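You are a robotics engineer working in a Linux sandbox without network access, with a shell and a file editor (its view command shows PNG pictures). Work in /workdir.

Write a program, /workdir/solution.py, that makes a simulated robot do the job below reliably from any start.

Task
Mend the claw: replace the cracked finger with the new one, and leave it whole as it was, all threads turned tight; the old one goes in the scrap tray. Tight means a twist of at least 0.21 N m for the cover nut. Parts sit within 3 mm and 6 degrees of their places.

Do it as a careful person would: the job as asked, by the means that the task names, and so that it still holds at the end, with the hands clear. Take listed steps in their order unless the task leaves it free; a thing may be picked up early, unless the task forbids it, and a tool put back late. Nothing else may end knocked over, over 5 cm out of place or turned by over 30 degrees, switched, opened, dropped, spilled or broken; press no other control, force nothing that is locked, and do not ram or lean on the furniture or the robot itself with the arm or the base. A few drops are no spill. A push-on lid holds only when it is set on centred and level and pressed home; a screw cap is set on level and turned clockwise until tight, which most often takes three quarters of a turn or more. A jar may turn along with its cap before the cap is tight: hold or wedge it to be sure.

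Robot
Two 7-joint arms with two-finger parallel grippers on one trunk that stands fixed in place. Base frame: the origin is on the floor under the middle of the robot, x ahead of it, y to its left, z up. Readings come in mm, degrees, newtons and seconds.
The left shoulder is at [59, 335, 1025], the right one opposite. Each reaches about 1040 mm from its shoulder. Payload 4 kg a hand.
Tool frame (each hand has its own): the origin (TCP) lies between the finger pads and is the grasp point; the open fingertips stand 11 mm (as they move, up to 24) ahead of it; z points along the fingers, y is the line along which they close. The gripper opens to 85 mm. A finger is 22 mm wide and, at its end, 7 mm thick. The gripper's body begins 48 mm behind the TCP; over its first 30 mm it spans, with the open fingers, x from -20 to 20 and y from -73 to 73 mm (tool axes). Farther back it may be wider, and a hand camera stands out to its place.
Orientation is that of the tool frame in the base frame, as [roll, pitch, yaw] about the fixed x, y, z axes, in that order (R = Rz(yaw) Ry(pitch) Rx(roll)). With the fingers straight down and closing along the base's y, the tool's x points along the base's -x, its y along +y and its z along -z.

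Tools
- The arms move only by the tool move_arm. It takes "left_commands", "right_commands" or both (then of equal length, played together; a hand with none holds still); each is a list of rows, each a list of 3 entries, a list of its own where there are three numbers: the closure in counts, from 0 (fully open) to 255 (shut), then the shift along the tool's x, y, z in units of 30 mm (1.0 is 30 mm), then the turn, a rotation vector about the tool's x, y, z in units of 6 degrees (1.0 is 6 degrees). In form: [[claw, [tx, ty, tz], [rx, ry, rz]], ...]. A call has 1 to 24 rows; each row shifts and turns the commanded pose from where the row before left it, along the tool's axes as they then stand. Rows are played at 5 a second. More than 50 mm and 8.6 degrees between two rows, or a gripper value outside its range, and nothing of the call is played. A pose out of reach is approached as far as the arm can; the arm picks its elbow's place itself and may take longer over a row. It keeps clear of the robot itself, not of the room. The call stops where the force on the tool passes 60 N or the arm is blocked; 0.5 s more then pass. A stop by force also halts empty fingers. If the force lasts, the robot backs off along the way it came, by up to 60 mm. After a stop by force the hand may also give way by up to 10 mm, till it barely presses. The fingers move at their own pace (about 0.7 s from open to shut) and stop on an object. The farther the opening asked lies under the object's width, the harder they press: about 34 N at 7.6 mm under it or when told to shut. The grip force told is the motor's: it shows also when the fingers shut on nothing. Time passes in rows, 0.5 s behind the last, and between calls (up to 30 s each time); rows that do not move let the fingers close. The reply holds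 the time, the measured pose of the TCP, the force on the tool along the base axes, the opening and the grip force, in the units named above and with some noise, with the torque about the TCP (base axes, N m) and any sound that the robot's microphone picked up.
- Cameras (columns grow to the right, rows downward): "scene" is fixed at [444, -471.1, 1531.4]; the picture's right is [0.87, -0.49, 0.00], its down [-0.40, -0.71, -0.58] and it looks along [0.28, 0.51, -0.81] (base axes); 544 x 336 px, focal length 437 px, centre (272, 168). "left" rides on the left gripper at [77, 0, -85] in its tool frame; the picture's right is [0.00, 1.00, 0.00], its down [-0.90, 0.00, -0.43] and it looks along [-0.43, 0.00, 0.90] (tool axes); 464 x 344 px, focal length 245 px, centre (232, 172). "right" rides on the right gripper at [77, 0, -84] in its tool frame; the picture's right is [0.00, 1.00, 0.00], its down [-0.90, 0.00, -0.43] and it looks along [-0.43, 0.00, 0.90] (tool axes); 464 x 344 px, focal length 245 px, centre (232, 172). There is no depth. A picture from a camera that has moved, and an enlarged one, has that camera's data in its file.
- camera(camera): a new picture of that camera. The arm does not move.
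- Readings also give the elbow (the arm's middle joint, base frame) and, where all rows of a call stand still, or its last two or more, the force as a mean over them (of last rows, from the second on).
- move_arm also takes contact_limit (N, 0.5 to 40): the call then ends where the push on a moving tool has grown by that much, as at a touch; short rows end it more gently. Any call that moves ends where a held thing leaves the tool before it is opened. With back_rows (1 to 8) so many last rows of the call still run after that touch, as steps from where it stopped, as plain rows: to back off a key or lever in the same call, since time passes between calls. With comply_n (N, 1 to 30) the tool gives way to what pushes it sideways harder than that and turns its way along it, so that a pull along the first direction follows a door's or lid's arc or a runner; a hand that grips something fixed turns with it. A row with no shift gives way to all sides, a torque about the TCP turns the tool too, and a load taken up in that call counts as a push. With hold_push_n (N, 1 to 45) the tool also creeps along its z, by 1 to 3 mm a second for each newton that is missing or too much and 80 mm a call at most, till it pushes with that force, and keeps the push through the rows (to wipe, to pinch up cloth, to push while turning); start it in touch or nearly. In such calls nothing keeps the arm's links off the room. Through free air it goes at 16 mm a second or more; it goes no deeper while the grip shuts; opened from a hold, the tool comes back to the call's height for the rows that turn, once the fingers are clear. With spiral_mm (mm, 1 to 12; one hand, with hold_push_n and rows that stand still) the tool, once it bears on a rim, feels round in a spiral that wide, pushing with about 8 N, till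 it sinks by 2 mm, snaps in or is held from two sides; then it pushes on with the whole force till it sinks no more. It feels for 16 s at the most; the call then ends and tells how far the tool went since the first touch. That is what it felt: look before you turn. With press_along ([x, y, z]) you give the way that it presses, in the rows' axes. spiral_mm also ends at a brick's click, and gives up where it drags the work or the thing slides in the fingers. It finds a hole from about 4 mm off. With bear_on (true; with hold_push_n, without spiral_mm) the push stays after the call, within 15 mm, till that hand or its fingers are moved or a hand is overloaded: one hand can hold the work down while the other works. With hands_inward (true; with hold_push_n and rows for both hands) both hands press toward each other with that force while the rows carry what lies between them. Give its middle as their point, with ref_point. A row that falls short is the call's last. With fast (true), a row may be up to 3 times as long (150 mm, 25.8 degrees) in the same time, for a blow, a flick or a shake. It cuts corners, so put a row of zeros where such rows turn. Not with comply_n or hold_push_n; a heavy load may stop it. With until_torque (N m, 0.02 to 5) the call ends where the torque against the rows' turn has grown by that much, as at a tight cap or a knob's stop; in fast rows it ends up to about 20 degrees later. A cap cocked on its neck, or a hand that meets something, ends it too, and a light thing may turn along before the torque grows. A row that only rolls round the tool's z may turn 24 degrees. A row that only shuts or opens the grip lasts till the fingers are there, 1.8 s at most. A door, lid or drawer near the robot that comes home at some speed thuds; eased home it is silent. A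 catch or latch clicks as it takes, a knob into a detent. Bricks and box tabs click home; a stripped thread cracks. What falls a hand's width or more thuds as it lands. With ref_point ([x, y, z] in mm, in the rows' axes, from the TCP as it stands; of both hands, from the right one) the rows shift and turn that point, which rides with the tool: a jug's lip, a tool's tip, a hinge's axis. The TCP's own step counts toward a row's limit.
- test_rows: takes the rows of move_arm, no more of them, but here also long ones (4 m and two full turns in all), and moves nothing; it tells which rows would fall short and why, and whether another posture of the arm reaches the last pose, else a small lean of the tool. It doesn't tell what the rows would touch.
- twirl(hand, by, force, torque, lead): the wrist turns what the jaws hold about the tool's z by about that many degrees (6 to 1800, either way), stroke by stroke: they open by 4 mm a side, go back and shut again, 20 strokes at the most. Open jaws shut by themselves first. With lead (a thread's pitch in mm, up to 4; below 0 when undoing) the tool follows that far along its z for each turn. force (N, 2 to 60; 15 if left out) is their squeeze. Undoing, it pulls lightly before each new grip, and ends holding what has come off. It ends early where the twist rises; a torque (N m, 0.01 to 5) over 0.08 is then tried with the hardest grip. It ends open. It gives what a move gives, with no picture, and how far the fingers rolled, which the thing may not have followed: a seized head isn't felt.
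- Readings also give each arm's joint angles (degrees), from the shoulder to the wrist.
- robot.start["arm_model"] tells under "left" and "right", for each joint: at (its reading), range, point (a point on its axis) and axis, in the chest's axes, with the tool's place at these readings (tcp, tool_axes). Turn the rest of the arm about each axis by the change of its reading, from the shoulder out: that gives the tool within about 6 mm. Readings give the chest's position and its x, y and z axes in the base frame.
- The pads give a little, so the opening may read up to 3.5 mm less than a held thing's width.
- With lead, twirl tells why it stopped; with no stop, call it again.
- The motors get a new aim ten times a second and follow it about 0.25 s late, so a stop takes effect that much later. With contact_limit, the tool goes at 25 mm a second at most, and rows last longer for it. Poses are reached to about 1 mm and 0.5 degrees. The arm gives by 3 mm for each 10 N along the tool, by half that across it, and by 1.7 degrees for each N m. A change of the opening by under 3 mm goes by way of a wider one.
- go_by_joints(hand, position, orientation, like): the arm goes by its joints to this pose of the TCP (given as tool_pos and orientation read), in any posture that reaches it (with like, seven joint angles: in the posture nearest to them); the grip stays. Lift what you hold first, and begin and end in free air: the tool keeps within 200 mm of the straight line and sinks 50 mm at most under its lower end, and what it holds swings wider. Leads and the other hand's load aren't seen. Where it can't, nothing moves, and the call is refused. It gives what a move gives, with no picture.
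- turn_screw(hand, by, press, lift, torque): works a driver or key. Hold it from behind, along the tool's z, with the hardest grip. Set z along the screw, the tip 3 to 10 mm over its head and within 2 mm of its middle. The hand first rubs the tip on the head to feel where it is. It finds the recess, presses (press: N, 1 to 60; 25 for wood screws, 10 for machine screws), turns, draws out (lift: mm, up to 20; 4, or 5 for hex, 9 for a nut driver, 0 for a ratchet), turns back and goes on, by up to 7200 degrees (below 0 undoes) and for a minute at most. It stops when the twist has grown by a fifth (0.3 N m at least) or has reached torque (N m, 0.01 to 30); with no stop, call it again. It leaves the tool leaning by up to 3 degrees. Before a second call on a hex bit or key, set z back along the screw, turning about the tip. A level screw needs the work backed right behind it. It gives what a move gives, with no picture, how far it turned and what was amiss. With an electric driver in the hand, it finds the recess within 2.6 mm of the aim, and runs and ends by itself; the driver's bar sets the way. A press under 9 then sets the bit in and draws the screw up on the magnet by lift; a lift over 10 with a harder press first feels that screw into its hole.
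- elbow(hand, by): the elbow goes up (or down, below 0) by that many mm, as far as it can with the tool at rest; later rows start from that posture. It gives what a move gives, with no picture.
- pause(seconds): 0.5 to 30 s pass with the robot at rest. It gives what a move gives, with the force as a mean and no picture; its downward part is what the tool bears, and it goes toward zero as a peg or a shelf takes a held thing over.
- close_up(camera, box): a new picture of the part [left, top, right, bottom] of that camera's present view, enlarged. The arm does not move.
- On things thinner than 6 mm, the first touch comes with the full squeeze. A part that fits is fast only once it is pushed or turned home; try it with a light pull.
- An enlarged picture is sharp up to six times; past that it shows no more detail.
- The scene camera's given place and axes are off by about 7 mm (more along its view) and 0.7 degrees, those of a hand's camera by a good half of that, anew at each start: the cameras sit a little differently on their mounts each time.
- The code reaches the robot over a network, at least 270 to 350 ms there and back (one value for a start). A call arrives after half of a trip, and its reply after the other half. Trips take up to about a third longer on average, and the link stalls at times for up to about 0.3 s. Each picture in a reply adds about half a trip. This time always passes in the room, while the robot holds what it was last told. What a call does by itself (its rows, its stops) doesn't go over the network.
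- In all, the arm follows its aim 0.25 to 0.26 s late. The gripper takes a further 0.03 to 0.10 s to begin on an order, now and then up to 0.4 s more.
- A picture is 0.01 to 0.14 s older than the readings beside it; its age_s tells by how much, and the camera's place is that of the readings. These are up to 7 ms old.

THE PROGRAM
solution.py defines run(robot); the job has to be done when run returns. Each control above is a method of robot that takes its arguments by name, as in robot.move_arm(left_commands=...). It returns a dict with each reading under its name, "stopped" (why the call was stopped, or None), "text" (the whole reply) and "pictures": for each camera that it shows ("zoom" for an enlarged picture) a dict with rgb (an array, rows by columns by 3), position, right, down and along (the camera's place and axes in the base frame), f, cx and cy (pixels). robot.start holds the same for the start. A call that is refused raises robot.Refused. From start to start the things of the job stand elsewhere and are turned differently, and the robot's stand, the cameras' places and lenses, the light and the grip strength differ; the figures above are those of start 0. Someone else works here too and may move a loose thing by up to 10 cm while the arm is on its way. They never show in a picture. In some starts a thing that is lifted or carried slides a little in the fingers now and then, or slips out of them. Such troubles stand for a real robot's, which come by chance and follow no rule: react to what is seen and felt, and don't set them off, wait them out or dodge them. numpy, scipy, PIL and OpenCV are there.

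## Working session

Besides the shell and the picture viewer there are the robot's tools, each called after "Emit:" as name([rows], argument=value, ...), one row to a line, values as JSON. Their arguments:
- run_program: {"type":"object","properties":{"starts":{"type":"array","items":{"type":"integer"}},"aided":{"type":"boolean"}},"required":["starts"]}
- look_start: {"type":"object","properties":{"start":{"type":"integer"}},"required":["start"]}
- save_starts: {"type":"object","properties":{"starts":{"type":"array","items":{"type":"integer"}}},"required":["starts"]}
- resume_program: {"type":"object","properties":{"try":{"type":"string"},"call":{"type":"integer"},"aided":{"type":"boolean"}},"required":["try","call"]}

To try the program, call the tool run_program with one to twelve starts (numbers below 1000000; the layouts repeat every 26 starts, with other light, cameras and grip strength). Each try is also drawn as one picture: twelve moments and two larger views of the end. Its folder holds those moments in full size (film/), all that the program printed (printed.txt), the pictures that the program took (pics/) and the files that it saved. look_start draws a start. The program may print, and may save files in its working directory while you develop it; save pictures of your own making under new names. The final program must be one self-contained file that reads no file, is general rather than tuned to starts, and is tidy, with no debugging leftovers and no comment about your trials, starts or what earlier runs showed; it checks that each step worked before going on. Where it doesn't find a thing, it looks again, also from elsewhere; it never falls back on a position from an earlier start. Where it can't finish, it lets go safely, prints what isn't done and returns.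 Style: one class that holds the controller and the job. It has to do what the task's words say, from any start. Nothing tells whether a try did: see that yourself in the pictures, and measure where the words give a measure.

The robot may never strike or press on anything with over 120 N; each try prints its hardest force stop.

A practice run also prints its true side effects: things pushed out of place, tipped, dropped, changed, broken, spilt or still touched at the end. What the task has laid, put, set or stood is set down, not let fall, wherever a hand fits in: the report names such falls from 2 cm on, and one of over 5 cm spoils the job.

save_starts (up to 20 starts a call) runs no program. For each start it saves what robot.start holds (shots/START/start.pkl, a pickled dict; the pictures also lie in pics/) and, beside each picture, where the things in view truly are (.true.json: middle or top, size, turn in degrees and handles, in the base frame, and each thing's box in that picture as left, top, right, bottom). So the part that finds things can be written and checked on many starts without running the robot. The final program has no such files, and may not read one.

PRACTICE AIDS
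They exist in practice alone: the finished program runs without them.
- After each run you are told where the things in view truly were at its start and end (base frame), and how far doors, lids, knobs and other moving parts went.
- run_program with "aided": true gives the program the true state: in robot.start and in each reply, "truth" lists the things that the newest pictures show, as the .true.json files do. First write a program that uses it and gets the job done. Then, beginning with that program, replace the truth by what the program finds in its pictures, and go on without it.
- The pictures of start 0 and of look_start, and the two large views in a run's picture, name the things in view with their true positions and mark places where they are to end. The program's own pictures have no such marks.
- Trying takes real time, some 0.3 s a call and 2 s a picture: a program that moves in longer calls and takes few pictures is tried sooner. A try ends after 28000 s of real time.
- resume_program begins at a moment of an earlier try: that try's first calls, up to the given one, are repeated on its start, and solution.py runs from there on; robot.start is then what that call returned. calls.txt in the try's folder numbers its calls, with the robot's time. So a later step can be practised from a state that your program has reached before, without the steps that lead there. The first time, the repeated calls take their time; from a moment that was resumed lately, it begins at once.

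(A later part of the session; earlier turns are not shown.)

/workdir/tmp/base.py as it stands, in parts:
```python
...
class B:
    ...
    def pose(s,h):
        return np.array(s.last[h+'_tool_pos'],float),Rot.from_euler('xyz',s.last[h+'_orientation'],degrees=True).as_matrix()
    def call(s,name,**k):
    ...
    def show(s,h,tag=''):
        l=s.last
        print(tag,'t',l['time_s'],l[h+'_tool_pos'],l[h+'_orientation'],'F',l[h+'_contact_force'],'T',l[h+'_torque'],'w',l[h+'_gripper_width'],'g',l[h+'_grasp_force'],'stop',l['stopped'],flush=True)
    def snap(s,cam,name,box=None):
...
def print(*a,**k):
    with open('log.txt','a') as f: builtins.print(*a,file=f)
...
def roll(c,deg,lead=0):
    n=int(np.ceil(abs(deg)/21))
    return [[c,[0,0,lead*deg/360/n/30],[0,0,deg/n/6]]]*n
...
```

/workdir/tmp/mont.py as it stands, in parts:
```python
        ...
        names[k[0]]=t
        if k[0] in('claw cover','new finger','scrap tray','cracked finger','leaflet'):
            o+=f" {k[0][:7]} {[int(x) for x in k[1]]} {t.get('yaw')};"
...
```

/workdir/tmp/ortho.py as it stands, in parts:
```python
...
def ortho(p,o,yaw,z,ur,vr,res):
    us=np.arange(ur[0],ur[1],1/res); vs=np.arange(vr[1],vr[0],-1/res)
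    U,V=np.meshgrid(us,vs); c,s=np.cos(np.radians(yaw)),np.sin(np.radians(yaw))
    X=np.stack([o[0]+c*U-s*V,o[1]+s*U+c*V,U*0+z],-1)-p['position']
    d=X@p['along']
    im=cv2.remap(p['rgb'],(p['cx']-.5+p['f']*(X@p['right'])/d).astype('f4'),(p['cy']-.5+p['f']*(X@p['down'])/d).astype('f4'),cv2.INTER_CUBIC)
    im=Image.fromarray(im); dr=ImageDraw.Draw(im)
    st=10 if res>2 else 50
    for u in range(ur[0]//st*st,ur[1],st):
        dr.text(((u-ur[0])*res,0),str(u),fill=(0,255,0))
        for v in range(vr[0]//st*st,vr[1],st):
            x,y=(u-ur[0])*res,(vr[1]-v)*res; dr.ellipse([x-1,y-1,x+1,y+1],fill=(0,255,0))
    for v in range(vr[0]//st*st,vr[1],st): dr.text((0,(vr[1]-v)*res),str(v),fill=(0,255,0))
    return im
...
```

View /workdir/tmp/v.png

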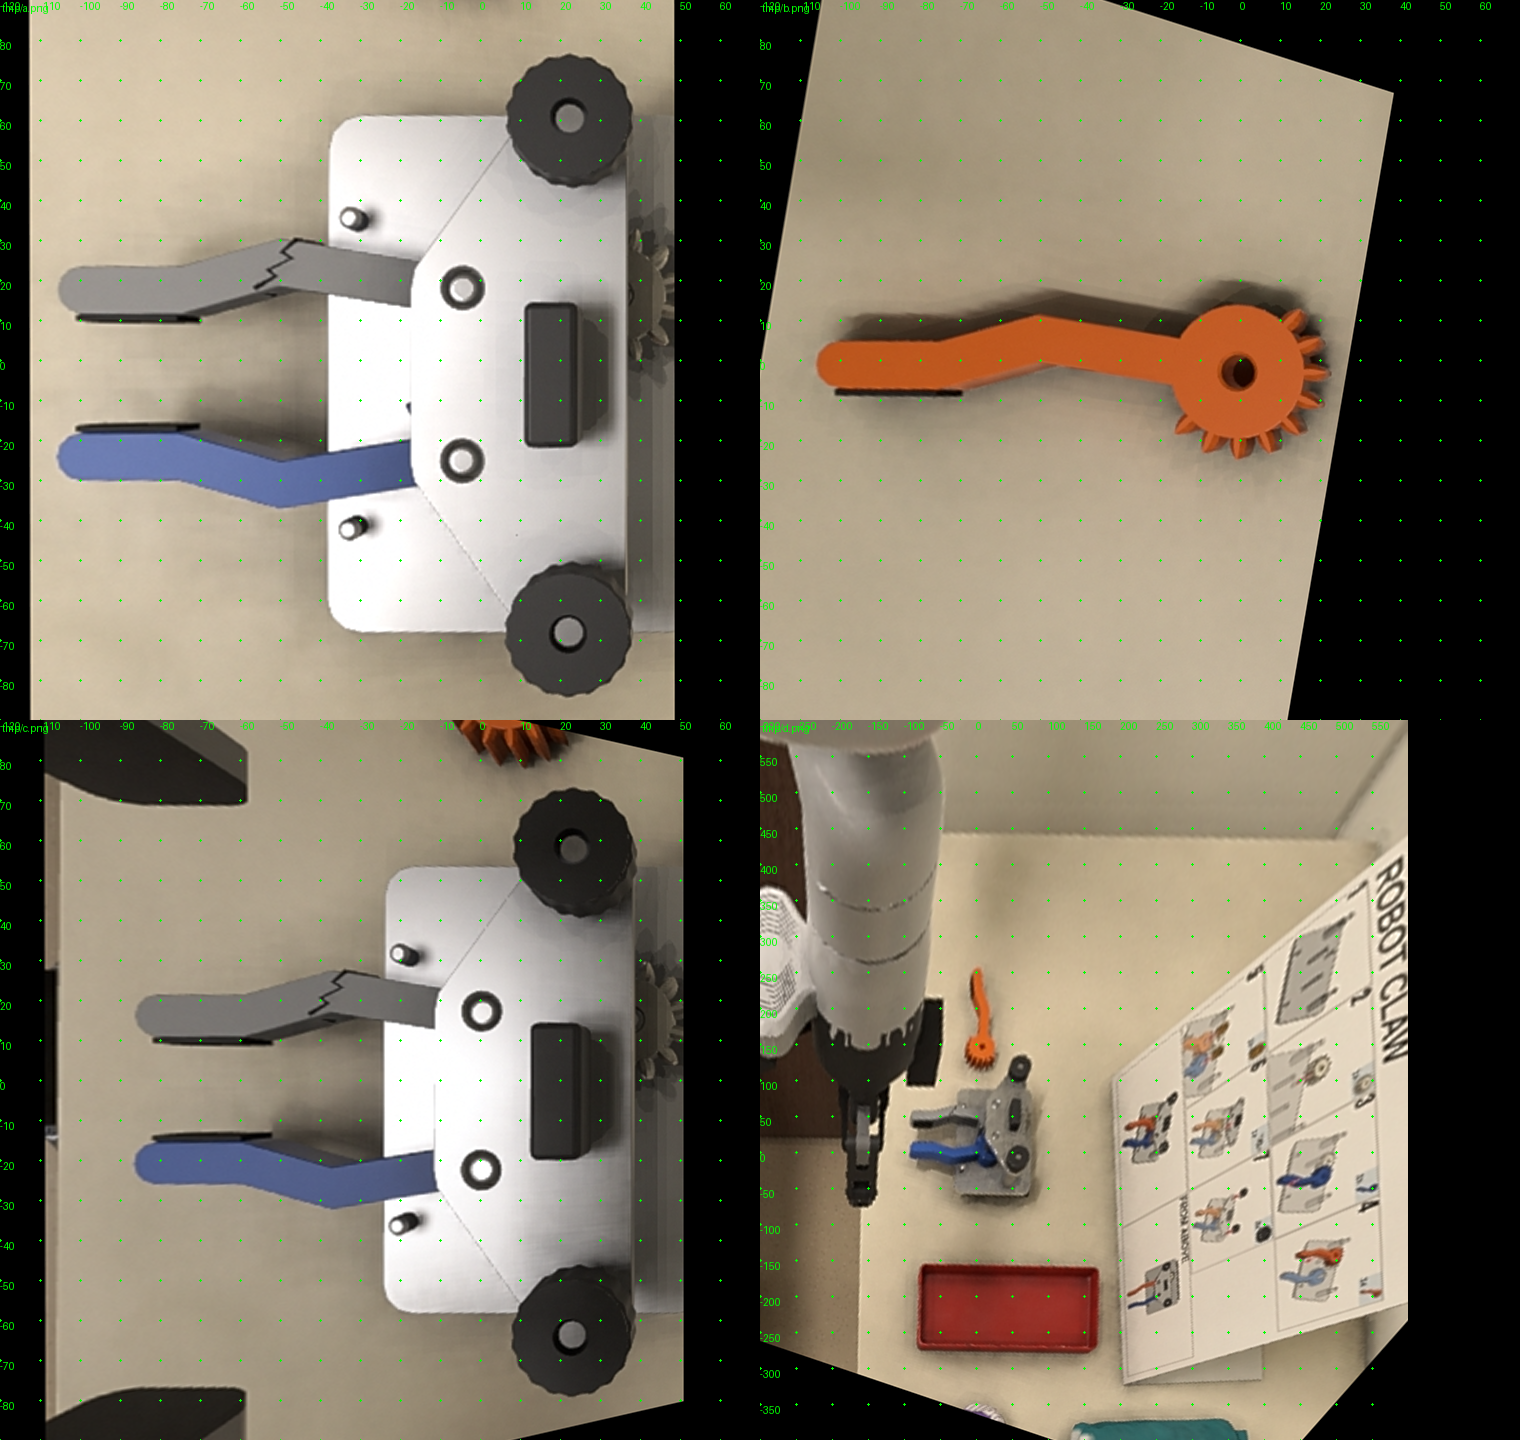

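```bash
cd /workdir; df -h . | tail -1; mkdir -p src; cat > src/a_shapes.py <<'E'
"""Mends the robot claw: swaps its cracked finger for the new one.

Lengths are in mm, angles in degrees, poses are 4 x 4 matrices. The claw's frame has its origin
on the table under the middle of the two finger axles; x points away from the fingertips and
the cracked finger is on the +y side. A part's own frame has its origin at its underside.
"""
from types import SimpleNamespace

import cv2
import numpy as np
from numpy.linalg import inv, norm
from scipy import ndimage
from scipy.spatial.transform import Rotation


# ---------------------------------------------------------------- poses

def pose_of(x=0.0, y=0.0, z=0.0, rx=0.0, ry=0.0, rz=0.0):
    """The pose with this shift and rotation vector."""
    return poses_of(np.array([[x, y, z, rx, ry, rz]], float))[0]


def poses_of(steps):
    poses = np.tile(np.eye(4), (len(steps), 1, 1))
    poses[:, :3, :3] = Rotation.from_rotvec(steps[:, 3:], degrees=True).as_matrix()
    poses[:, :3, 3] = steps[:, :3]
    return poses


def step_of(pose):
    return np.r_[pose[:3, 3], Rotation.from_matrix(pose[:3, :3]).as_rotvec(degrees=True)]


def moved(pose, points):
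    return np.asarray(points, float) @ pose[:3, :3].T + pose[:3, 3]


def raised(pose, by):
    return pose_of(z=by) @ pose


def at_height(pose, z):
    return raised(pose, z - pose[2, 3])


def turned(pose, rx=0.0, ry=0.0, rz=0.0, about=None):
    """The pose turned about the base axes through a point, by default its own origin."""
    pivot = pose_of(*(pose[:3, 3] if about is None else about))
    return pivot @ pose_of(rx=rx, ry=ry, rz=rz) @ inv(pivot) @ pose


def downward(x, y, z, yaw=0.0):
    """A tool pose with the fingers straight down and the camera on the side given by yaw."""
    return pose_of(x, y, z, rz=yaw) @ np.diag([1.0, -1.0, -1.0, 1.0])


def wrap(angle, period=360.0):
    return (angle + period / 2) % period - period / 2


def bearing(vector):
    return float(np.degrees(np.arctan2(vector[1], vector[0])))


def heading(angle):
    return np.array([np.cos(np.radians(angle)), np.sin(np.radians(angle)), 0.0])


def yaw_of(tool):
    return bearing((tool[0, 0] - tool[1, 1], tool[1, 0] + tool[0, 1]))


def tilt_of(pose):
    """The angle between a pose's z and the vertical, whichever way up it is."""
    return float(np.degrees(np.arccos(min(1.0, abs(pose[2, 2])))))


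def unit(vectors):
    return vectors / np.maximum(norm(vectors, axis=-1, keepdims=True), 1e-9)


# ---------------------------------------------------------------- shapes

CELL = 0.25


def disc(radius, x=0.0, y=0.0, corners=32):
    angles = np.linspace(0, 2 * np.pi, corners, endpoint=False)
    return np.c_[x + radius * np.cos(angles), y + radius * np.sin(angles)]


def hull(*outlines):
    return cv2.convexHull(np.vstack(outlines).astype(np.float32))[:, 0].astype(float)


def box(x0, x1, y0, y1, radius=0.0):
    return hull(*[disc(radius, x, y, 16) for x in (x0 + radius, x1 - radius)
                  for y in (y0 + radius, y1 - radius)])


def teeth(root, tip, angles):
    flank = [(root - 1, 1.7), (tip - 3.2, 1.55), (tip, 0.35)]
    tooth = [(x, -y, 0) for x, y in flank] + [(x, y, 0) for x, y in flank[::-1]]
    return [moved(pose_of(rz=angle), tooth)[:, :2] for angle in angles]


def layer(low, high, outlines, holes=(), colour=None):
    """A slab between two heights: the union of the outlines, less the holes."""
    corner = np.vstack(outlines).min(0) - 1
    size = np.vstack(outlines).max(0) + 1 - corner
    filled = np.zeros(np.ceil(size[::-1] / CELL).astype(int) + 1, np.uint8)
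    for loops, value in ((outlines, 1), (holes, 0)):
        for loop in loops:
            cv2.fillPoly(filled, [np.round((loop - corner) / CELL).astype(np.int32)], value)
    return SimpleNamespace(low=np.r_[corner, low], high=np.r_[corner + size, high],
                           filled=filled, outlines=outlines, holes=holes, colour=colour)


def inside(slab, points):
    cells = np.round((points[..., :2] - slab.low[:2]) / CELL).astype(int)
    cells = np.clip(cells, 0, np.array(slab.filled.shape[::-1]) - 1)
    return slab.filled[cells[..., 1], cells[..., 0]] > 0


def loop_edges(slab, loop, is_hole, spacing):
    """Samples on a loop's rims and upright edges: point, direction, the two faces' normals."""
    if (cv2.contourArea(loop.astype(np.float32), True) < 0) != is_hole:
        loop = loop[::-1]
    loop = np.c_[loop, np.zeros(len(loop))]
    sides = np.roll(loop, -1, 0) - loop
    ends = np.r_[0, np.cumsum(norm(sides, axis=1))]
    up, ways = np.array([0.0, 0.0, 1.0]), unit(sides)
    normals = np.cross(ways, up)
    for along in np.arange(spacing / 2, ends[-1], spacing):
        i = np.searchsorted(ends, along) - 1
        point = loop[i] + ways[i] * (along - ends[i])
        if not inside(slab, point + 0.6 * normals[i]):
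            yield point + up * slab.high[2], ways[i], normals[i], up
            yield point + up * slab.low[2], ways[i], normals[i], -up
    for i, point in enumerate(loop):
        if not is_hole and len(loop) > 8 and not inside(slab, point + 0.6 * normals[i]):
            for z in np.arange(slab.low[2] + spacing / 2, slab.high[2], spacing):
                yield point + up * z, up, normals[i], normals[i - 1]


def solid(*layers, spacing=2.0):
    """A body made of layers, with samples along all its edges."""
    edges = [(slab.colour or "", edge) for slab in layers
             for loops, is_hole in ((slab.outlines, False), (slab.holes, True))
             for loop in loops for edge in loop_edges(slab, loop, is_hole, spacing)]
    points, ways, first, second = np.array([edge for _, edge in edges]).transpose(1, 0, 2)
    middle = points.mean(0)
    return SimpleNamespace(layers=layers, points=points, ways=ways, first=first, second=second,
                           sharp=(first * second).sum(1) < 0.5, middle=middle,
                           colours=np.array([colour for colour, _ in edges]),
                           radius=norm(points - middle, axis=1).max())


def hidden(body, points, eye):
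    """Which of the points the body hides from the eye, all in the body's frame."""
    rays = unit(eye - points)
    rays[np.abs(rays) < 1e-6] = 1e-6
    blocked = np.zeros(len(points), bool)
    for slab in body.layers:
        a, b = (slab.low - points) / rays, (slab.high - points) / rays
        enter, leave = np.maximum(np.minimum(a, b).max(1), 2.5), np.maximum(a, b).min(1)
        crossing = np.flatnonzero(enter < leave)
        depths = np.linspace(enter[crossing], leave[crossing], 12)[..., None]
        blocked[crossing] |= inside(slab, points[crossing] + depths * rays[crossing]).sum(0) > 1
    return blocked


ARM = np.vstack([[(0.0, 5.9), (-50.4, 13.9), (-74.8, 6.8)], disc(5.8, -100, 1, 16)[4:13],
                 [(-73.2, -4.8), (-49.6, 2.1), (0.0, -5.9)]])
MIRROR = np.array([1, -1])
LID = hull(disc(12, 26, 56), disc(12, 26, -56), disc(12, 0, 20), disc(12, 0, -20))
AXLES, STUDS = ((0, 20), (0, -20)), ((26, 56), (26, -56))
PLATE_Z, COLLAR_Z, COVER_Z, NUT_Z, TOP_Z = 24.0, 40.0, 56.0, 61.0, 77.0


def finger_body(colour, tooth_angles, side=1):
    flip = np.array([1, side])
    outlines = [disc(16.7), ARM * flip, *teeth(16.7, 22.5, tooth_angles)]
    return solid(layer(0, 16, outlines, [disc(4.6)], colour))


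def cover_layers(z):
    return (layer(z, z + 5, [LID], [disc(5.0, *at) for at in AXLES + STUDS]),
            layer(z + 5, z + 20.5, [box(15, 27, -16, 16, 2)], colour="black"))


NUT = solid(layer(0, 16, [disc(13.7)], [disc(4.0)], "black"), spacing=1.5)
COLLAR = solid(layer(0, 16, [disc(9)], [disc(5.0)], "brass"), spacing=1.2)
COVER = solid(*cover_layers(0))
NEW_FINGER = finger_body("orange", np.arange(-135, 46, 22.5))
OLD_FINGER = finger_body(None, np.arange(-135, 46, 22.5))
BLUE_FINGER = finger_body("blue", np.arange(33.75, 147, 22.5), -1)
PINION = solid(layer(0, 16, [disc(11.7), *teeth(11.7, 17.5, np.arange(0, 360, 30))]))
TRAY = solid(layer(0, 25, [box(-120, 120, -55, 55, 8)], colour="red"), spacing=5)
PLATE = layer(PLATE_Z - 4, PLATE_Z, [box(-39, 57, -70, 70, 8)])
WHOLE_CLAW = solid(
    PLATE, *cover_layers(COVER_Z),
    layer(PLATE_Z, COLLAR_Z, [ARM + AXLES[0]]),
    layer(PLATE_Z, COLLAR_Z, [ARM * MIRROR + AXLES[1]], colour="blue"),
    *[layer(NUT_Z, TOP_Z, [disc(13.7, *at)], [disc(4.0, *at)], "black") for at in STUDS])


E
cat > src/b_pictures.py <<'E'
# ---------------------------------------------------------------- the gripper

def tip_depth(width):
    """How far the fingertips stand ahead of the TCP at this opening."""
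    return float(np.interp(width, [0, 18, 28, 35, 45, 65, 85],
                           [24.3, 24.5, 23.9, 23.2, 21.6, 18.0, 11.3]))


def counts(width):
    return int(np.clip(round((85.3 - width) / 0.335), 0, 255))


def jaw_boxes(width):
    """The gripper's fingers as boxes (x, y and z ranges) in the tool frame."""
    y, tip = width / 2, tip_depth(width)
    half = [((-11, 11), (y, y + 7), (tip - 38, tip)),
            ((-9, 9), (y + 5, y + 13), (tip - 38, tip - 10)),
            ((-17, 17), (y + 1, y + 16), (tip - 55, tip - 38)),
            ((-20, 20), (0.6 * y + 1, y + 32), (tip - 70, tip - 52)),
            ((-20, 20), (0.3 * y, 0.4 * y + 57), (-78, tip - 70))]
    return half + [(xs, (-ys[1], -ys[0]), zs) for xs, ys, zs in half]


def lattice(ranges, pitch):
    axes = [np.linspace(a, b, int(np.ceil((b - a) / pitch)) + 1) for a, b in ranges]
    return np.stack(np.meshgrid(*axes, indexing="ij"), -1).reshape(-1, len(ranges))


# ---------------------------------------------------------------- pictures

def ramp(values, start, end):
    return np.clip((values - start) / (end - start), 0, 1)


def colour_map(view, colour):
    """How well each pixel fits a named colour, from 0 to 1."""
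    rgb = (view.rgb + 2) / view.tint
    r, g, b = np.moveaxis(rgb, -1, 0)
    top = rgb.max(-1)
    strength = 1 - rgb.min(-1) / top
    hue = np.degrees(np.arctan2(np.sqrt(3) * (g - b), 2 * r - g - b))
    if colour == "black":
        return ramp(top / view.light, 0.52, 0.36) * ramp(strength, 0.55, 0.4)
    middle, width = {"red": (-3, 10), "orange": (19, 10), "brass": (44, 13), "blue": (-138, 22)}[colour]
    return ramp(np.abs(hue - middle), width + 3, width - 3) * ramp(strength, 0.35, 0.5) * ramp(top, 15, 30)


def colour_gradient(rgb):
    """The gradient, relative to the local brightness, of the channel that changes most."""
    gx, gy = (cv2.Sobel(rgb, cv2.CV_32F, *order) / 8 for order in ((1, 0), (0, 1)))
    best = np.argmax(gx * gx + gy * gy, -1)[..., None]
    light = cv2.blur(rgb.max(-1), (7, 7)) + 50
    return [np.take_along_axis(g, best, -1)[..., 0] / light for g in (gx, gy)]


def sample(image, pixels):
    flat = pixels.reshape(-1, pixels.shape[-2], 2).astype(np.float32)
    values = cv2.remap(image, flat, None, cv2.INTER_LINEAR)
    return values.reshape(pixels.shape[:-1] + image.shape[2:])


def eye_of(view):
    return view.camera @ view.mount.error


def pixels_of(view, points):
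    """Where points given in the camera's own frame appear."""
    return points[..., :2] / np.maximum(points[..., 2:], 1.0) * view.f + view.centre


def project(view, points):
    return pixels_of(view, moved(inv(eye_of(view)), points))


def on_plane(view, pixel, z):
    eye = eye_of(view)
    ray = eye[:3, :3] @ np.r_[(pixel - view.centre) / view.f, 1]
    return eye[:3, 3] + ray * (z - eye[2, 3]) / min(ray[2], -0.05)


def make_view(picture, mount, tool=None, width=0.0):
    """A picture with its camera's data and a mask of what the gripper's fingers leave free."""
    camera = np.eye(4)
    camera[:3] = np.array([picture[key] for key in ("right", "down", "along", "position")]).T
    rgb = cv2.GaussianBlur(np.asarray(picture["rgb"], np.float32), (0, 0), 0.8)
    view = SimpleNamespace(rgb=rgb, camera=camera, mount=mount, f=picture["f"], tool=tool, maps={},
                           centre=np.array([picture["cx"], picture["cy"]]) - 0.5,
                           clear=np.ones(rgb.shape[:2], np.float32))
    for ranges in jaw_boxes(width) if tool is not None else ():
        outline = hull(project(view, moved(tool, lattice(ranges, 200))))
        cv2.fillConvexPoly(view.clear, np.round(outline).astype(np.int32), 0)
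    view.clear = cv2.erode(view.clear, np.ones((5, 5)), borderValue=0, borderType=cv2.BORDER_CONSTANT)
    shown = rgb[view.clear > 0] if view.clear.any() else rgb[0]
    view.light = max(np.percentile(shown.max(1), 60), 60)
    if mount.tint is None:
        plain = np.median(shown[shown.min(1) >= np.median(shown.min(1))], 0)
        mount.tint = plain / plain.max()
    view.tint = mount.tint
    return view


def response_map(view, colour, blur):
    """Blurred edge directions (as doubled angles), or the slope of a colour's blurred patch."""
    key = (colour, blur)
    if key in view.maps:
        return view.maps[key]
    if blur:
        field = cv2.GaussianBlur(response_map(view, colour, 0), (0, 0), blur) * (2.5 * blur)
    elif colour:
        field = -np.dstack(np.gradient(colour_map(view, colour))[::-1])
    else:
        gx, gy = colour_gradient(view.rgb)
        thin = cv2.Canny(np.int16(gx * 4000), np.int16(gy * 4000), 20, 40, L2gradient=True) > 0
        weight, angle = thin * ramp(np.hypot(gx, gy), 0.004, 0.03), 2 * np.arctan2(gy, gx)
        field = np.dstack([weight * np.cos(angle), weight * np.sin(angle)])
    view.maps[key] = field.astype(np.float32)
    return view.maps[key]


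def edges_in_view(view, body, poses, chosen):
    """For each pose: the chosen samples' pixels, outward normals, and which show or outline it."""
    relative = inv(eye_of(view)) @ poses
    spin = relative[:, :3, :3].transpose(0, 2, 1)
    points = body.points[chosen] @ spin + relative[:, None, :3, 3]
    first, second = body.first[chosen] @ spin, body.second[chosen] @ spin
    faces = [(normal * points).sum(-1) < 0 for normal in (first, second)]
    across = np.cross(points, body.ways[chosen] @ spin)
    normals = unit(across[..., :2]) * np.sign((across * (first + second)).sum(-1))[..., None]
    outline = faces[0] ^ faces[1]
    return pixels_of(view, points), normals, outline | (faces[0] & body.sharp[chosen]), outline


def uncovered(view, body, pose, others=()):
    """The samples that neither the body itself nor one of the others (body, pose) hides."""
    points = body.points + 0.3 * (body.first + body.second)
    free = np.ones(len(points), bool)
    for other, place in ((body, pose), *others):
        back = inv(place)
        free[free] = ~hidden(other, moved(back @ pose, points[free]), (back @ eye_of(view))[:3, 3])
    return np.flatnonzero(free)


def scale_at(view, point):
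    """Pixels to a millimetre at this point."""
    return view.f / max(moved(inv(eye_of(view)), point)[2], 40.0)


def rate(views, body, poses, blur, others=None):
    """How well the pictures bear out each pose, from about 0 to 1; blur is the slack in mm."""
    sums = np.zeros((2, 3, len(poses)))
    for view in views:
        if others is None:
            chosen = np.unique(np.random.default_rng(0).integers(len(body.points), size=260))
        else:
            chosen = uncovered(view, body, poses[0], others)
        if len(chosen) == 0:
            continue
        pixels, normals, shown, outline = edges_in_view(view, body, poses, chosen)
        spread = blur * scale_at(view, moved(poses[0], body.middle))
        spread = 1.5 ** round(np.log(np.clip(spread, 1.0, 25.0)) / np.log(1.5))
        clear = sample(view.clear, pixels)
        nx, ny = normals[..., 0], normals[..., 1]
        field = sample(response_map(view, "", spread), pixels)
        lines = field[..., 0] * (nx * nx - ny * ny) + field[..., 1] * 2 * nx * ny
        patches, colours = np.zeros_like(lines), body.colours[chosen]
        for colour in set(colours) - {""}:
            own = colours == colour
            slope = sample(response_map(view, colour, spread), pixels[:, own])
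            patches[:, own] = (slope * normals[:, own]).sum(-1)
        for k, (values, weight) in enumerate(((lines, shown), (patches, outline & (colours != "")))):
            sums[k] += [(np.clip(values, -0.3, 1) * weight * clear).sum(1),
                        (weight * clear).sum(1), weight.sum(1)]
    scores = sums[:, 0] / (np.maximum(sums[:, 1], 0.6 * sums[:, 2]) + 1)
    return scores.mean(0) if (body.colours != "").any() else scores[0]


def edge_targets(view, body, pose, slack, others):
    """Pairs each visible sample with the picture's nearest clear edge along its normal."""
    chosen = uncovered(view, body, pose, others)
    pixels, normals, shown, _ = (a[0] for a in edges_in_view(view, body, pose[None], chosen))
    keep = shown & (sample(view.clear, pixels) > 0.99) if len(chosen) else shown
    if keep.sum() < 5:
        return None
    pixels, normals = pixels[keep], normals[keep]
    scale = scale_at(view, moved(pose, body.middle))
    spread = max(slack * scale, 1.0)
    offsets = np.arange(-np.ceil(2.5 * spread), np.ceil(2.5 * spread) + 0.1, 0.5)
    if "gradient" not in view.maps:
        view.maps["gradient"] = np.dstack(colour_gradient(view.rgb)) * view.clear[..., None]
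    slopes = sample(view.maps["gradient"], pixels[:, None] + normals[:, None] * offsets[:, None])
    along = np.abs((slopes * normals[:, None]).sum(-1))
    peaks = (along >= np.roll(along, 1, 1)) & (along > np.roll(along, -1, 1))
    peaks[:, [0, -1]] = False
    merit = (peaks * np.sqrt(ramp(along, 0.004, 0.06)) * (along > 0.85 * norm(slopes, axis=-1))
             * np.exp(-0.5 * (offsets / spread) ** 2))
    rows, best = np.arange(len(pixels)), np.clip(merit.argmax(1), 1, len(offsets) - 2)
    before, at, after = (along[rows, best + k] for k in (-1, 0, 1))
    shift = offsets[best] + np.clip(0.25 * (after - before) / (2 * at - before - after + 1e-9), -0.5, 0.5)
    return SimpleNamespace(view=view, chosen=chosen[keep], normals=normals, scale=scale,
                           pixels=pixels + normals * shift[:, None],
                           weight=np.sqrt(merit[rows, best]) / max(scale, 1.5))


def refine(views, body, pose, freedom, others=(), slacks=(1.5, 1.0, 0.7, 0.5, 0.4), mount=None):
    """Draws the pose onto the pictures' edges. freedom gives the leeway of its six coordinates
    in its own axes. With a mount, the error of that camera's place is solved for as well."""
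    leeway = np.r_[freedom, (5, 5, 5, 0.6, 0.6, 0.6) if mount else np.zeros(6)]
    free = np.flatnonzero(leeway)
    state = np.r_[np.zeros(6), step_of(mount.error) if mount else np.zeros(6)]

    def adopt(values):
        if mount:
            mount.error = pose_of(*values[6:])
        return pose @ pose_of(*values[:6])

    def misfit(values):
        trial = adopt(values)
        gaps = [((project(t.view, moved(trial, body.points[t.chosen])) - t.pixels)
                 * t.normals).sum(1) * t.weight for t in targets]
        return np.concatenate(gaps + [values[free] / leeway[free]])

    for slack in np.repeat(slacks, 2):
        targets = [edge_targets(view, body, adopt(state), slack, others) for view in views]
        targets = [target for target in targets if target]
        now = misfit(state)
        slopes = np.array([misfit(state + 0.01 * np.eye(12)[i]) - now for i in free]).T / 0.01
        state[free] -= np.linalg.lstsq(slopes, now, rcond=None)[0]
    return adopt(state)


def search(views, body, seeds, freedom, spread, others=()):
    """The pose that fits best within about spread mm of one of the seeds, and its rating."""
    random = np.random.default_rng(1)
    centre = pose_of(*body.middle)
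    reach = np.r_[1, 1, 1, np.full(3, min(80 / body.radius, 4.0))]
    poses, blur = np.array(seeds), float(spread)
    if len(poses) > 40:
        poses = poses[np.argsort(-rate(views, body, poses, blur))[:40]]
    while blur > 0.7:
        brood = max(50, 500 // len(poses))
        steps = random.normal(size=(len(poses), brood, 6)) * np.minimum(reach * blur, freedom)
        steps[:, 0] = 0
        trials = np.repeat(poses, brood, 0) @ centre @ poses_of(steps.reshape(-1, 6)) @ inv(centre)
        scores = rate(views, body, trials, 0.7 * blur).reshape(len(poses), brood)
        poses = trials.reshape(-1, brood, 4, 4)[np.arange(len(poses)), scores.argmax(1)]
        poses = poses[np.argsort(-scores.max(1))[:max(3, int(0.65 * len(poses)))]]
        blur *= 0.75
    finals = [refine(views, body, pose, freedom, others) for pose in poses[:3]]
    scores = [rate(views, body, pose[None], 0.7, others)[0] for pose in finals]
    return finals[int(np.argmax(scores))], max(scores)


def patches_of(view, colour, least=6):
    """The middles and areas, in pixels, of a colour's patches, largest first."""
    mask = np.uint8(colour_map(view, colour) * view.clear > 0.5)
    _, _, stats, middles = cv2.connectedComponentsWithStats(mask)
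    found = [(middle, area) for middle, area in zip(middles[1:], stats[1:, 4]) if area >= least]
    return sorted(found, key=lambda patch: -patch[1])


E
cat > tmp/vt.py <<'E'
import pickle, json, time, sys, glob, os
exec(open('/workdir/src/a_shapes.py').read()); exec(open('/workdir/src/b_pictures.py').read())
from PIL import Image
np.set_printoptions(precision=2,suppress=True,linewidth=170)
L=lambda f:pickle.load(open(f,'rb'))
def newmount(): return SimpleNamespace(error=np.eye(4),tint=None)
def tool_of(last,h):
    T=np.eye(4); T[:3,:3]=Rotation.from_euler('xyz',last[h+'_orientation'],degrees=True).as_matrix(); T[:3,3]=last[h+'_tool_pos']; return T
def load(f,h,m):
    d=L(f); v=make_view(d['pic'],m,tool_of(d['last'],h),d['last'][h+'_gripper_width']) if h!='scene' else make_view(d['pic'],m); v.truth=d['truth']; return v
def draw(view,items,k=2,others=()):
    im=cv2.resize(np.clip(view.rgb,0,255).astype('u1'),None,fx=k,fy=k,interpolation=cv2.INTER_CUBIC)
    cs,_=cv2.findContours(cv2.resize(view.clear.astype('u1'),None,fx=k,fy=k),cv2.RETR_LIST,cv2.CHAIN_APPROX_NONE); cv2.drawContours(im,cs,-1,(255,0,255),1)
    for body,pose in items:
        ch=uncovered(view,body,pose,others)
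        if len(ch)==0: continue
        p,n,s,o=(a[0] for a in edges_in_view(view,body,pose[None],ch))
        for q,oo in zip(p[s],o[s]):
            if abs(q).max()<3000: cv2.circle(im,tuple(np.round(((q+.5)*k-.5)*16).astype(int)),int(8*k),(0,255,0) if oo else (0,255,255),-1,cv2.LINE_AA,4)
    return im
def sheet(ims,cols,f='/workdir/tmp/v.png'):
    h=max(i.shape[0] for i in ims); w=max(i.shape[1] for i in ims)
    W=np.zeros((h*((len(ims)+cols-1)//cols),w*cols,3),'u1')
    for k,i in enumerate(ims): W[h*(k//cols):h*(k//cols)+i.shape[0],w*(k%cols):w*(k%cols)+i.shape[1]]=i
    Image.fromarray(W).save(f)
def true_claw(things):
    t=[t for t in things if t['name']=='claw cover'][0]; yaw=t['yaw']+90
    R=pose_of(rz=yaw); q=np.round(moved(inv(R),t['centre'])-[13,0,0])
    q[0]=round((q[0]-16)/50)*50+16; q[1]=round((q[1]-10)/50)*50+10
    return R@pose_of(q[0],q[1],740)
E
cat > tmp/t1.py <<'E'
exec(open('/workdir/tmp/vt.py').read())
ims=[]
for s in (1,3,4,9,10,11,12,16,18,20,22,25):
    h='right' if s in(11,22) else 'left'; m=newmount(); load(f'runs/009_start{s}/cal0_w.pkl',h,m)
    V=[load(f'runs/009_start{s}/cal{i}.pkl',h,m) for i in range(4)]
    t=[t for t in V[0].truth if t['name']=='claw cover'][0]
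    C=pose_of(*t['centre'][:2],740,rz=t['yaw']+90)@pose_of(-13)
    t0=time.time()
    each=[search([v],WHOLE_CLAW,[C@pose_of(8,-8,8,rz=4)],(20,20,20,0,0,10),10) for v in V]
    P=C
    P=refine(V,WHOLE_CLAW,P,(20,20,0,0,0,10),slacks=(5,4,3,2,1.5,1,.7,.5,.4),mount=m)
    print(s,moved(inv(pose_of(rz=t['yaw']+90)),P[:3,3]),step_of(inv(C)@P),step_of(m.error),np.array([rate([v],WHOLE_CLAW,P[None],.7,())[0] for v in V]),np.array([e[1] for e in each]),round(time.time()-t0,1))
    if s in(3,20): ims+=[draw(v,[(WHOLE_CLAW,P)],1.7) for v in V[1:3]]
sheet(ims,2)
E
python3 tmp/t1.py
```

```text
/dev/vda        252G  1.8G   80G   3% /
1 [ 715.98 -139.03  740.  ] [0.66 0.98 0.   0.   0.   0.15] [-6.65 -6.17  3.14  0.01  0.13 -0.6 ] [0.58 0.58 0.56 0.54] [0.58 0.58 0.57 0.55] 2.5
3 [665.82 -40.65 740.  ] [-0.18 -0.65  0.    0.    0.   -0.26] [-2.02  0.46 -7.91  0.31 -0.61 -0.2 ] [0.6  0.6  0.57 0.58] [0.6  0.58 0.59 0.55] 2.2
4 [716.   -89.29 740.  ] [-0.03  0.51  0.    0.    0.   -0.21] [-0.69  2.01  1.41 -0.13  0.05  0.08] [0.56 0.53 0.5  0.56] [0.56 0.54 0.51 0.56] 2.1
9 [666.17   9.88 740.  ] [ 0.17 -0.12  0.    0.    0.    0.55] [ -0.86   0.45 -12.52   0.38   0.79   0.09] [0.58 0.57 0.57 0.58] [0.57 0.56 0.52 0.59] 2.2
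10 [766.01 -89.79 740.  ] [0.48 0.01 0.   0.   0.   0.04] [-1.36  0.51 -3.5   0.63 -0.06  0.13] [0.6  0.59 0.58 0.58] [0.58 0.56 0.56 0.58] 2.1
11 [665.72 -89.12 740.  ] [-0.1   1.39  0.    0.    0.   -0.12] [-1.8  -2.72  4.89 -0.03  0.25  0.29] [0.6  0.56 0.54 0.57] [0.6  0.56 0.53 0.58] 2.0
12 [665.54  60.   740.  ] [-0.46  0.    0.    0.    0.    0.09] [-1.52  0.23 -4.52  0.43 -0.12  0.03] [0.57 0.56 0.55 0.56] [0.56 0.54 0.55 0.55] 2.1
16 [ 766.12 -139.6   740.  ] [-0.11  0.41  0.    0.    0.   -0.08] [ 4.64  1.97 -1.97 -0.16 -0.2   0.24] [0.59 0.56 0.52 0.57] [0.59 0.57 0.52 0.57] 2.0
18 [765.62 -89.95 740.  ] [ 0.09 -0.14  0.    0.    0.   -0.02] [-3.05 -0.04 -3.31  0.07 -0.33 -0.03] [0.61 0.61 0.57 0.6 ] [0.6  0.6  0.58 0.59] 2.1
20 [666.65 -39.76 740.  ] [0.65 0.24 0.   0.   0.   0.2 ] [-1.97  1.43 -2.04  0.4  -0.23 -0.44] [0.6  0.58 0.58 0.57] [0.59 0.57 0.59 0.55] 2.1
22 [714.62 -89.69 740.  ] [-1.41  0.11  0.    0.    0.   -0.96] [ 5.73 -0.6  -8.49  0.25 -0.03  1.  ] [0.57 0.55 0.52 0.55] [0.57 0.56 0.51 0.56] 2.1
25 [665.55  59.33 740.  ] [-0.45 -0.67  0.    0.    0.   -0.29] [-4.49  3.43 -3.14  0.04 -0.01  0.1 ] [0.61 0.6  0.57 0.57] [0.62 0.59 0.57 0.58] 2.0
```

View /workdir/tmp/v.png

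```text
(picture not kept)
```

```bash
cd /workdir
cat > tmp/t2.py <<'E'
exec(open('/workdir/tmp/vt.py').read())
G=dict(pf=-42,pb=57,pw=70,pr=8,pz=24,pt=4,b0=16,b1=27,bw=16,bz=20.5,nr=13.7,nh=4.0,nz=77,n0=61,hr=5,lr=12,lf=12,ex=-50,ey=8,kx=-74,ky=1,tx=-100,aw=5.85,fz=40,cz=61)
def build(g):
    g=SimpleNamespace(**g); w=g.aw
    A=np.vstack([[(0.0, w*1.013), (g.ex-.4, g.ey+w*1.02), (g.kx-.8, g.ky+w)], disc(w, g.tx, g.ky, 16)[4:13],[(g.kx+.8, g.ky-w), (g.ex+.4, g.ey-w*1.02), (0.0, -w*1.013)]])
    lid=hull(disc(g.lr, 26, 56), disc(g.lr, 26, -56), disc(g.lf, 0, 20), disc(g.lf, 0, -20))
    return solid(layer(g.pz-g.pt,g.pz,[box(g.pf,g.pb,-g.pw,g.pw,g.pr)]),layer(56,g.cz,[lid],[disc(g.hr,*a) for a in AXLES+STUDS]),layer(61,56+g.bz,[box(g.b0,g.b1,-g.bw,g.bw,2)],colour='black'),
      layer(24,g.fz,[A+AXLES[0]]),layer(24,g.fz,[A*MIRROR+AXLES[1]],colour='blue'),*[layer(g.n0,g.nz,[disc(g.nr,*a)],[disc(g.nh,*a)],'black') for a in STUDS])
D=[]
for s in (1,3,4,9,11,16,20,22):
    h='right' if s in(11,22) else 'left'; m=newmount(); load(f'runs/009_start{s}/cal0_w.pkl',h,m)
    V=[load(f'runs/009_start{s}/cal{i}.pkl',h,m) for i in range(4)]
    C=true_claw(V[0].truth)
    refine(V,build(G),C,(0,)*6,slacks=(5,4,3,2,1.5,1,.7,.5,.4),mount=m)
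    V=[load(f'runs/009_start{s}/cal{i}.pkl',h,m) for i in range(4)]
    D.append((s,m,V,C))
def score(B):
    t=0;n=0
    for s,m,V,C in D:
        for v in V[1:]:
            e=edge_targets(v,B,C,0.4,()); t+=((e.weight*max(e.scale,1.5))**2).sum(); n+=len(e.weight)
    return t/n
for st in (1,.5,.25):
    best=score(build(G))
    for k in G:
        for sg in (1,-1):
            ok=False
            for i in range(5):
                g=dict(G); g[k]=round(g[k]+sg*st*(.4 if k in('aw','nr','nh','hr') else 1),2); sc=score(build(g))
                if sc>best+2e-4: best=sc;G=g;ok=True
                else: break
            if ok: break
    print(best,G,flush=True)
    for s,m,V,C in D: refine(V,build(G),C,(0,)*6,mount=m)
B=build(G)
for s,m,V,C in D:
    print(s,step_of(m.error),*[step_of(inv(C)@refine([v],B,C,(5,5,5,0,0,5)))[[0,1,2,5]] for v in V])
E
time python3 tmp/t2.py
```

```text
0.536532000395256 {'pf': -43, 'pb': 57, 'pw': 69, 'pr': 9, 'pz': 24, 'pt': 5, 'b0': 16, 'b1': 28, 'bw': 15, 'bz': 19.5, 'nr': 13.7, 'nh': 2.8, 'nz': 76, 'n0': 61, 'hr': 5, 'lr': 12, 'lf': 12, 'ex': -50, 'ey': 8, 'kx': -75, 'ky': 1, 'tx': -100, 'aw': 5.85, 'fz': 40, 'cz': 61}
0.5468865317671223 {'pf': -43, 'pb': 57, 'pw': 69, 'pr': 9.5, 'pz': 24, 'pt': 5, 'b0': 16.5, 'b1': 28, 'bw': 15, 'bz': 19.5, 'nr': 13.7, 'nh': 2.8, 'nz': 76, 'n0': 63.5, 'hr': 4.8, 'lr': 12, 'lf': 12, 'ex': -50.5, 'ey': 8, 'kx': -75, 'ky': 1, 'tx': -100, 'aw': 5.85, 'fz': 40, 'cz': 61}
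0.5501278380089358 {'pf': -43, 'pb': 57, 'pw': 69, 'pr': 9.5, 'pz': 24, 'pt': 5, 'b0': 16.5, 'b1': 28, 'bw': 15.25, 'bz': 19.5, 'nr': 13.7, 'nh': 2.8, 'nz': 76, 'n0': 63.5, 'hr': 4.8, 'lr': 12, 'lf': 12, 'ex': -50.25, 'ey': 8, 'kx': -75, 'ky': 1, 'tx': -100, 'aw': 5.85, 'fz': 40, 'cz': 61}
1 [-7.78 -7.11  3.52 -0.19  0.51 -0.56] [-0.    0.38  0.07  0.33] [ 0.1   0.66 -0.09  0.29] [ 0.17  1.26 -0.32  0.29] [-0.23  1.01 -0.08  0.28]
3 [-1.77 -0.91 -8.03  0.02 -0.72 -0.36] [-0.02 -0.12  0.18 -0.07] [ 0.16 -0.34  0.68 -0.1 ] [-0.47 -0.02  0.59 -0.14] [-0.1  -1.22  0.37 -0.12]
4 [-1.98  1.11  1.48 -0.32  0.5  -0.25] [0.02 0.32 0.17 0.23] [0.13 0.58 0.14 0.25] [0.23 0.98 0.19 0.17] [-0.25  0.51  0.36  0.28]
9 [  0.57  -0.41 -11.89   0.17   0.35   0.62] [-0.08 -0.13 -0.04 -0.08] [-0.06 -0.24 -0.15 -0.05] [-0.1  -0.08  0.18 -0.06] [ 0.13 -0.18 -0.    0.01]
11 [-3.11 -3.94  4.55 -0.25  0.71  0.08] [0.08 0.29 0.19 0.23] [0.27 0.8  0.42 0.18] [0.04 1.54 0.3  0.2 ] [-0.56  0.32  0.34  0.23]
16 [ 3.85  1.46 -1.63 -0.26  0.05  0.06] [0.04 0.16 0.14 0.13] [ 0.01  0.42 -0.18  0.14] [ 0.25  0.34 -0.16  0.1 ] [-0.    0.53 -0.2   0.2 ]
20 [-1.94  0.94 -0.96  0.25 -0.23 -0.33] [-0.07  0.14 -0.86  0.19] [ 0.07  0.2  -0.78  0.09] [ 0.73 -0.33 -0.87  0.02] [ 0.62  0.76 -0.72  0.18]
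22 [ 5.14 -1.5  -9.19  0.3   0.38  0.27] [-0.06 -0.09  0.3  -0.08] [-0.33 -0.1   0.49 -0.06] [-0.5   1.78  0.3  -0.04] [-2.26 -0.63  0.32  0.01]
real	0m35.353s
user	0m45.561s
sys	0m0.469s
```

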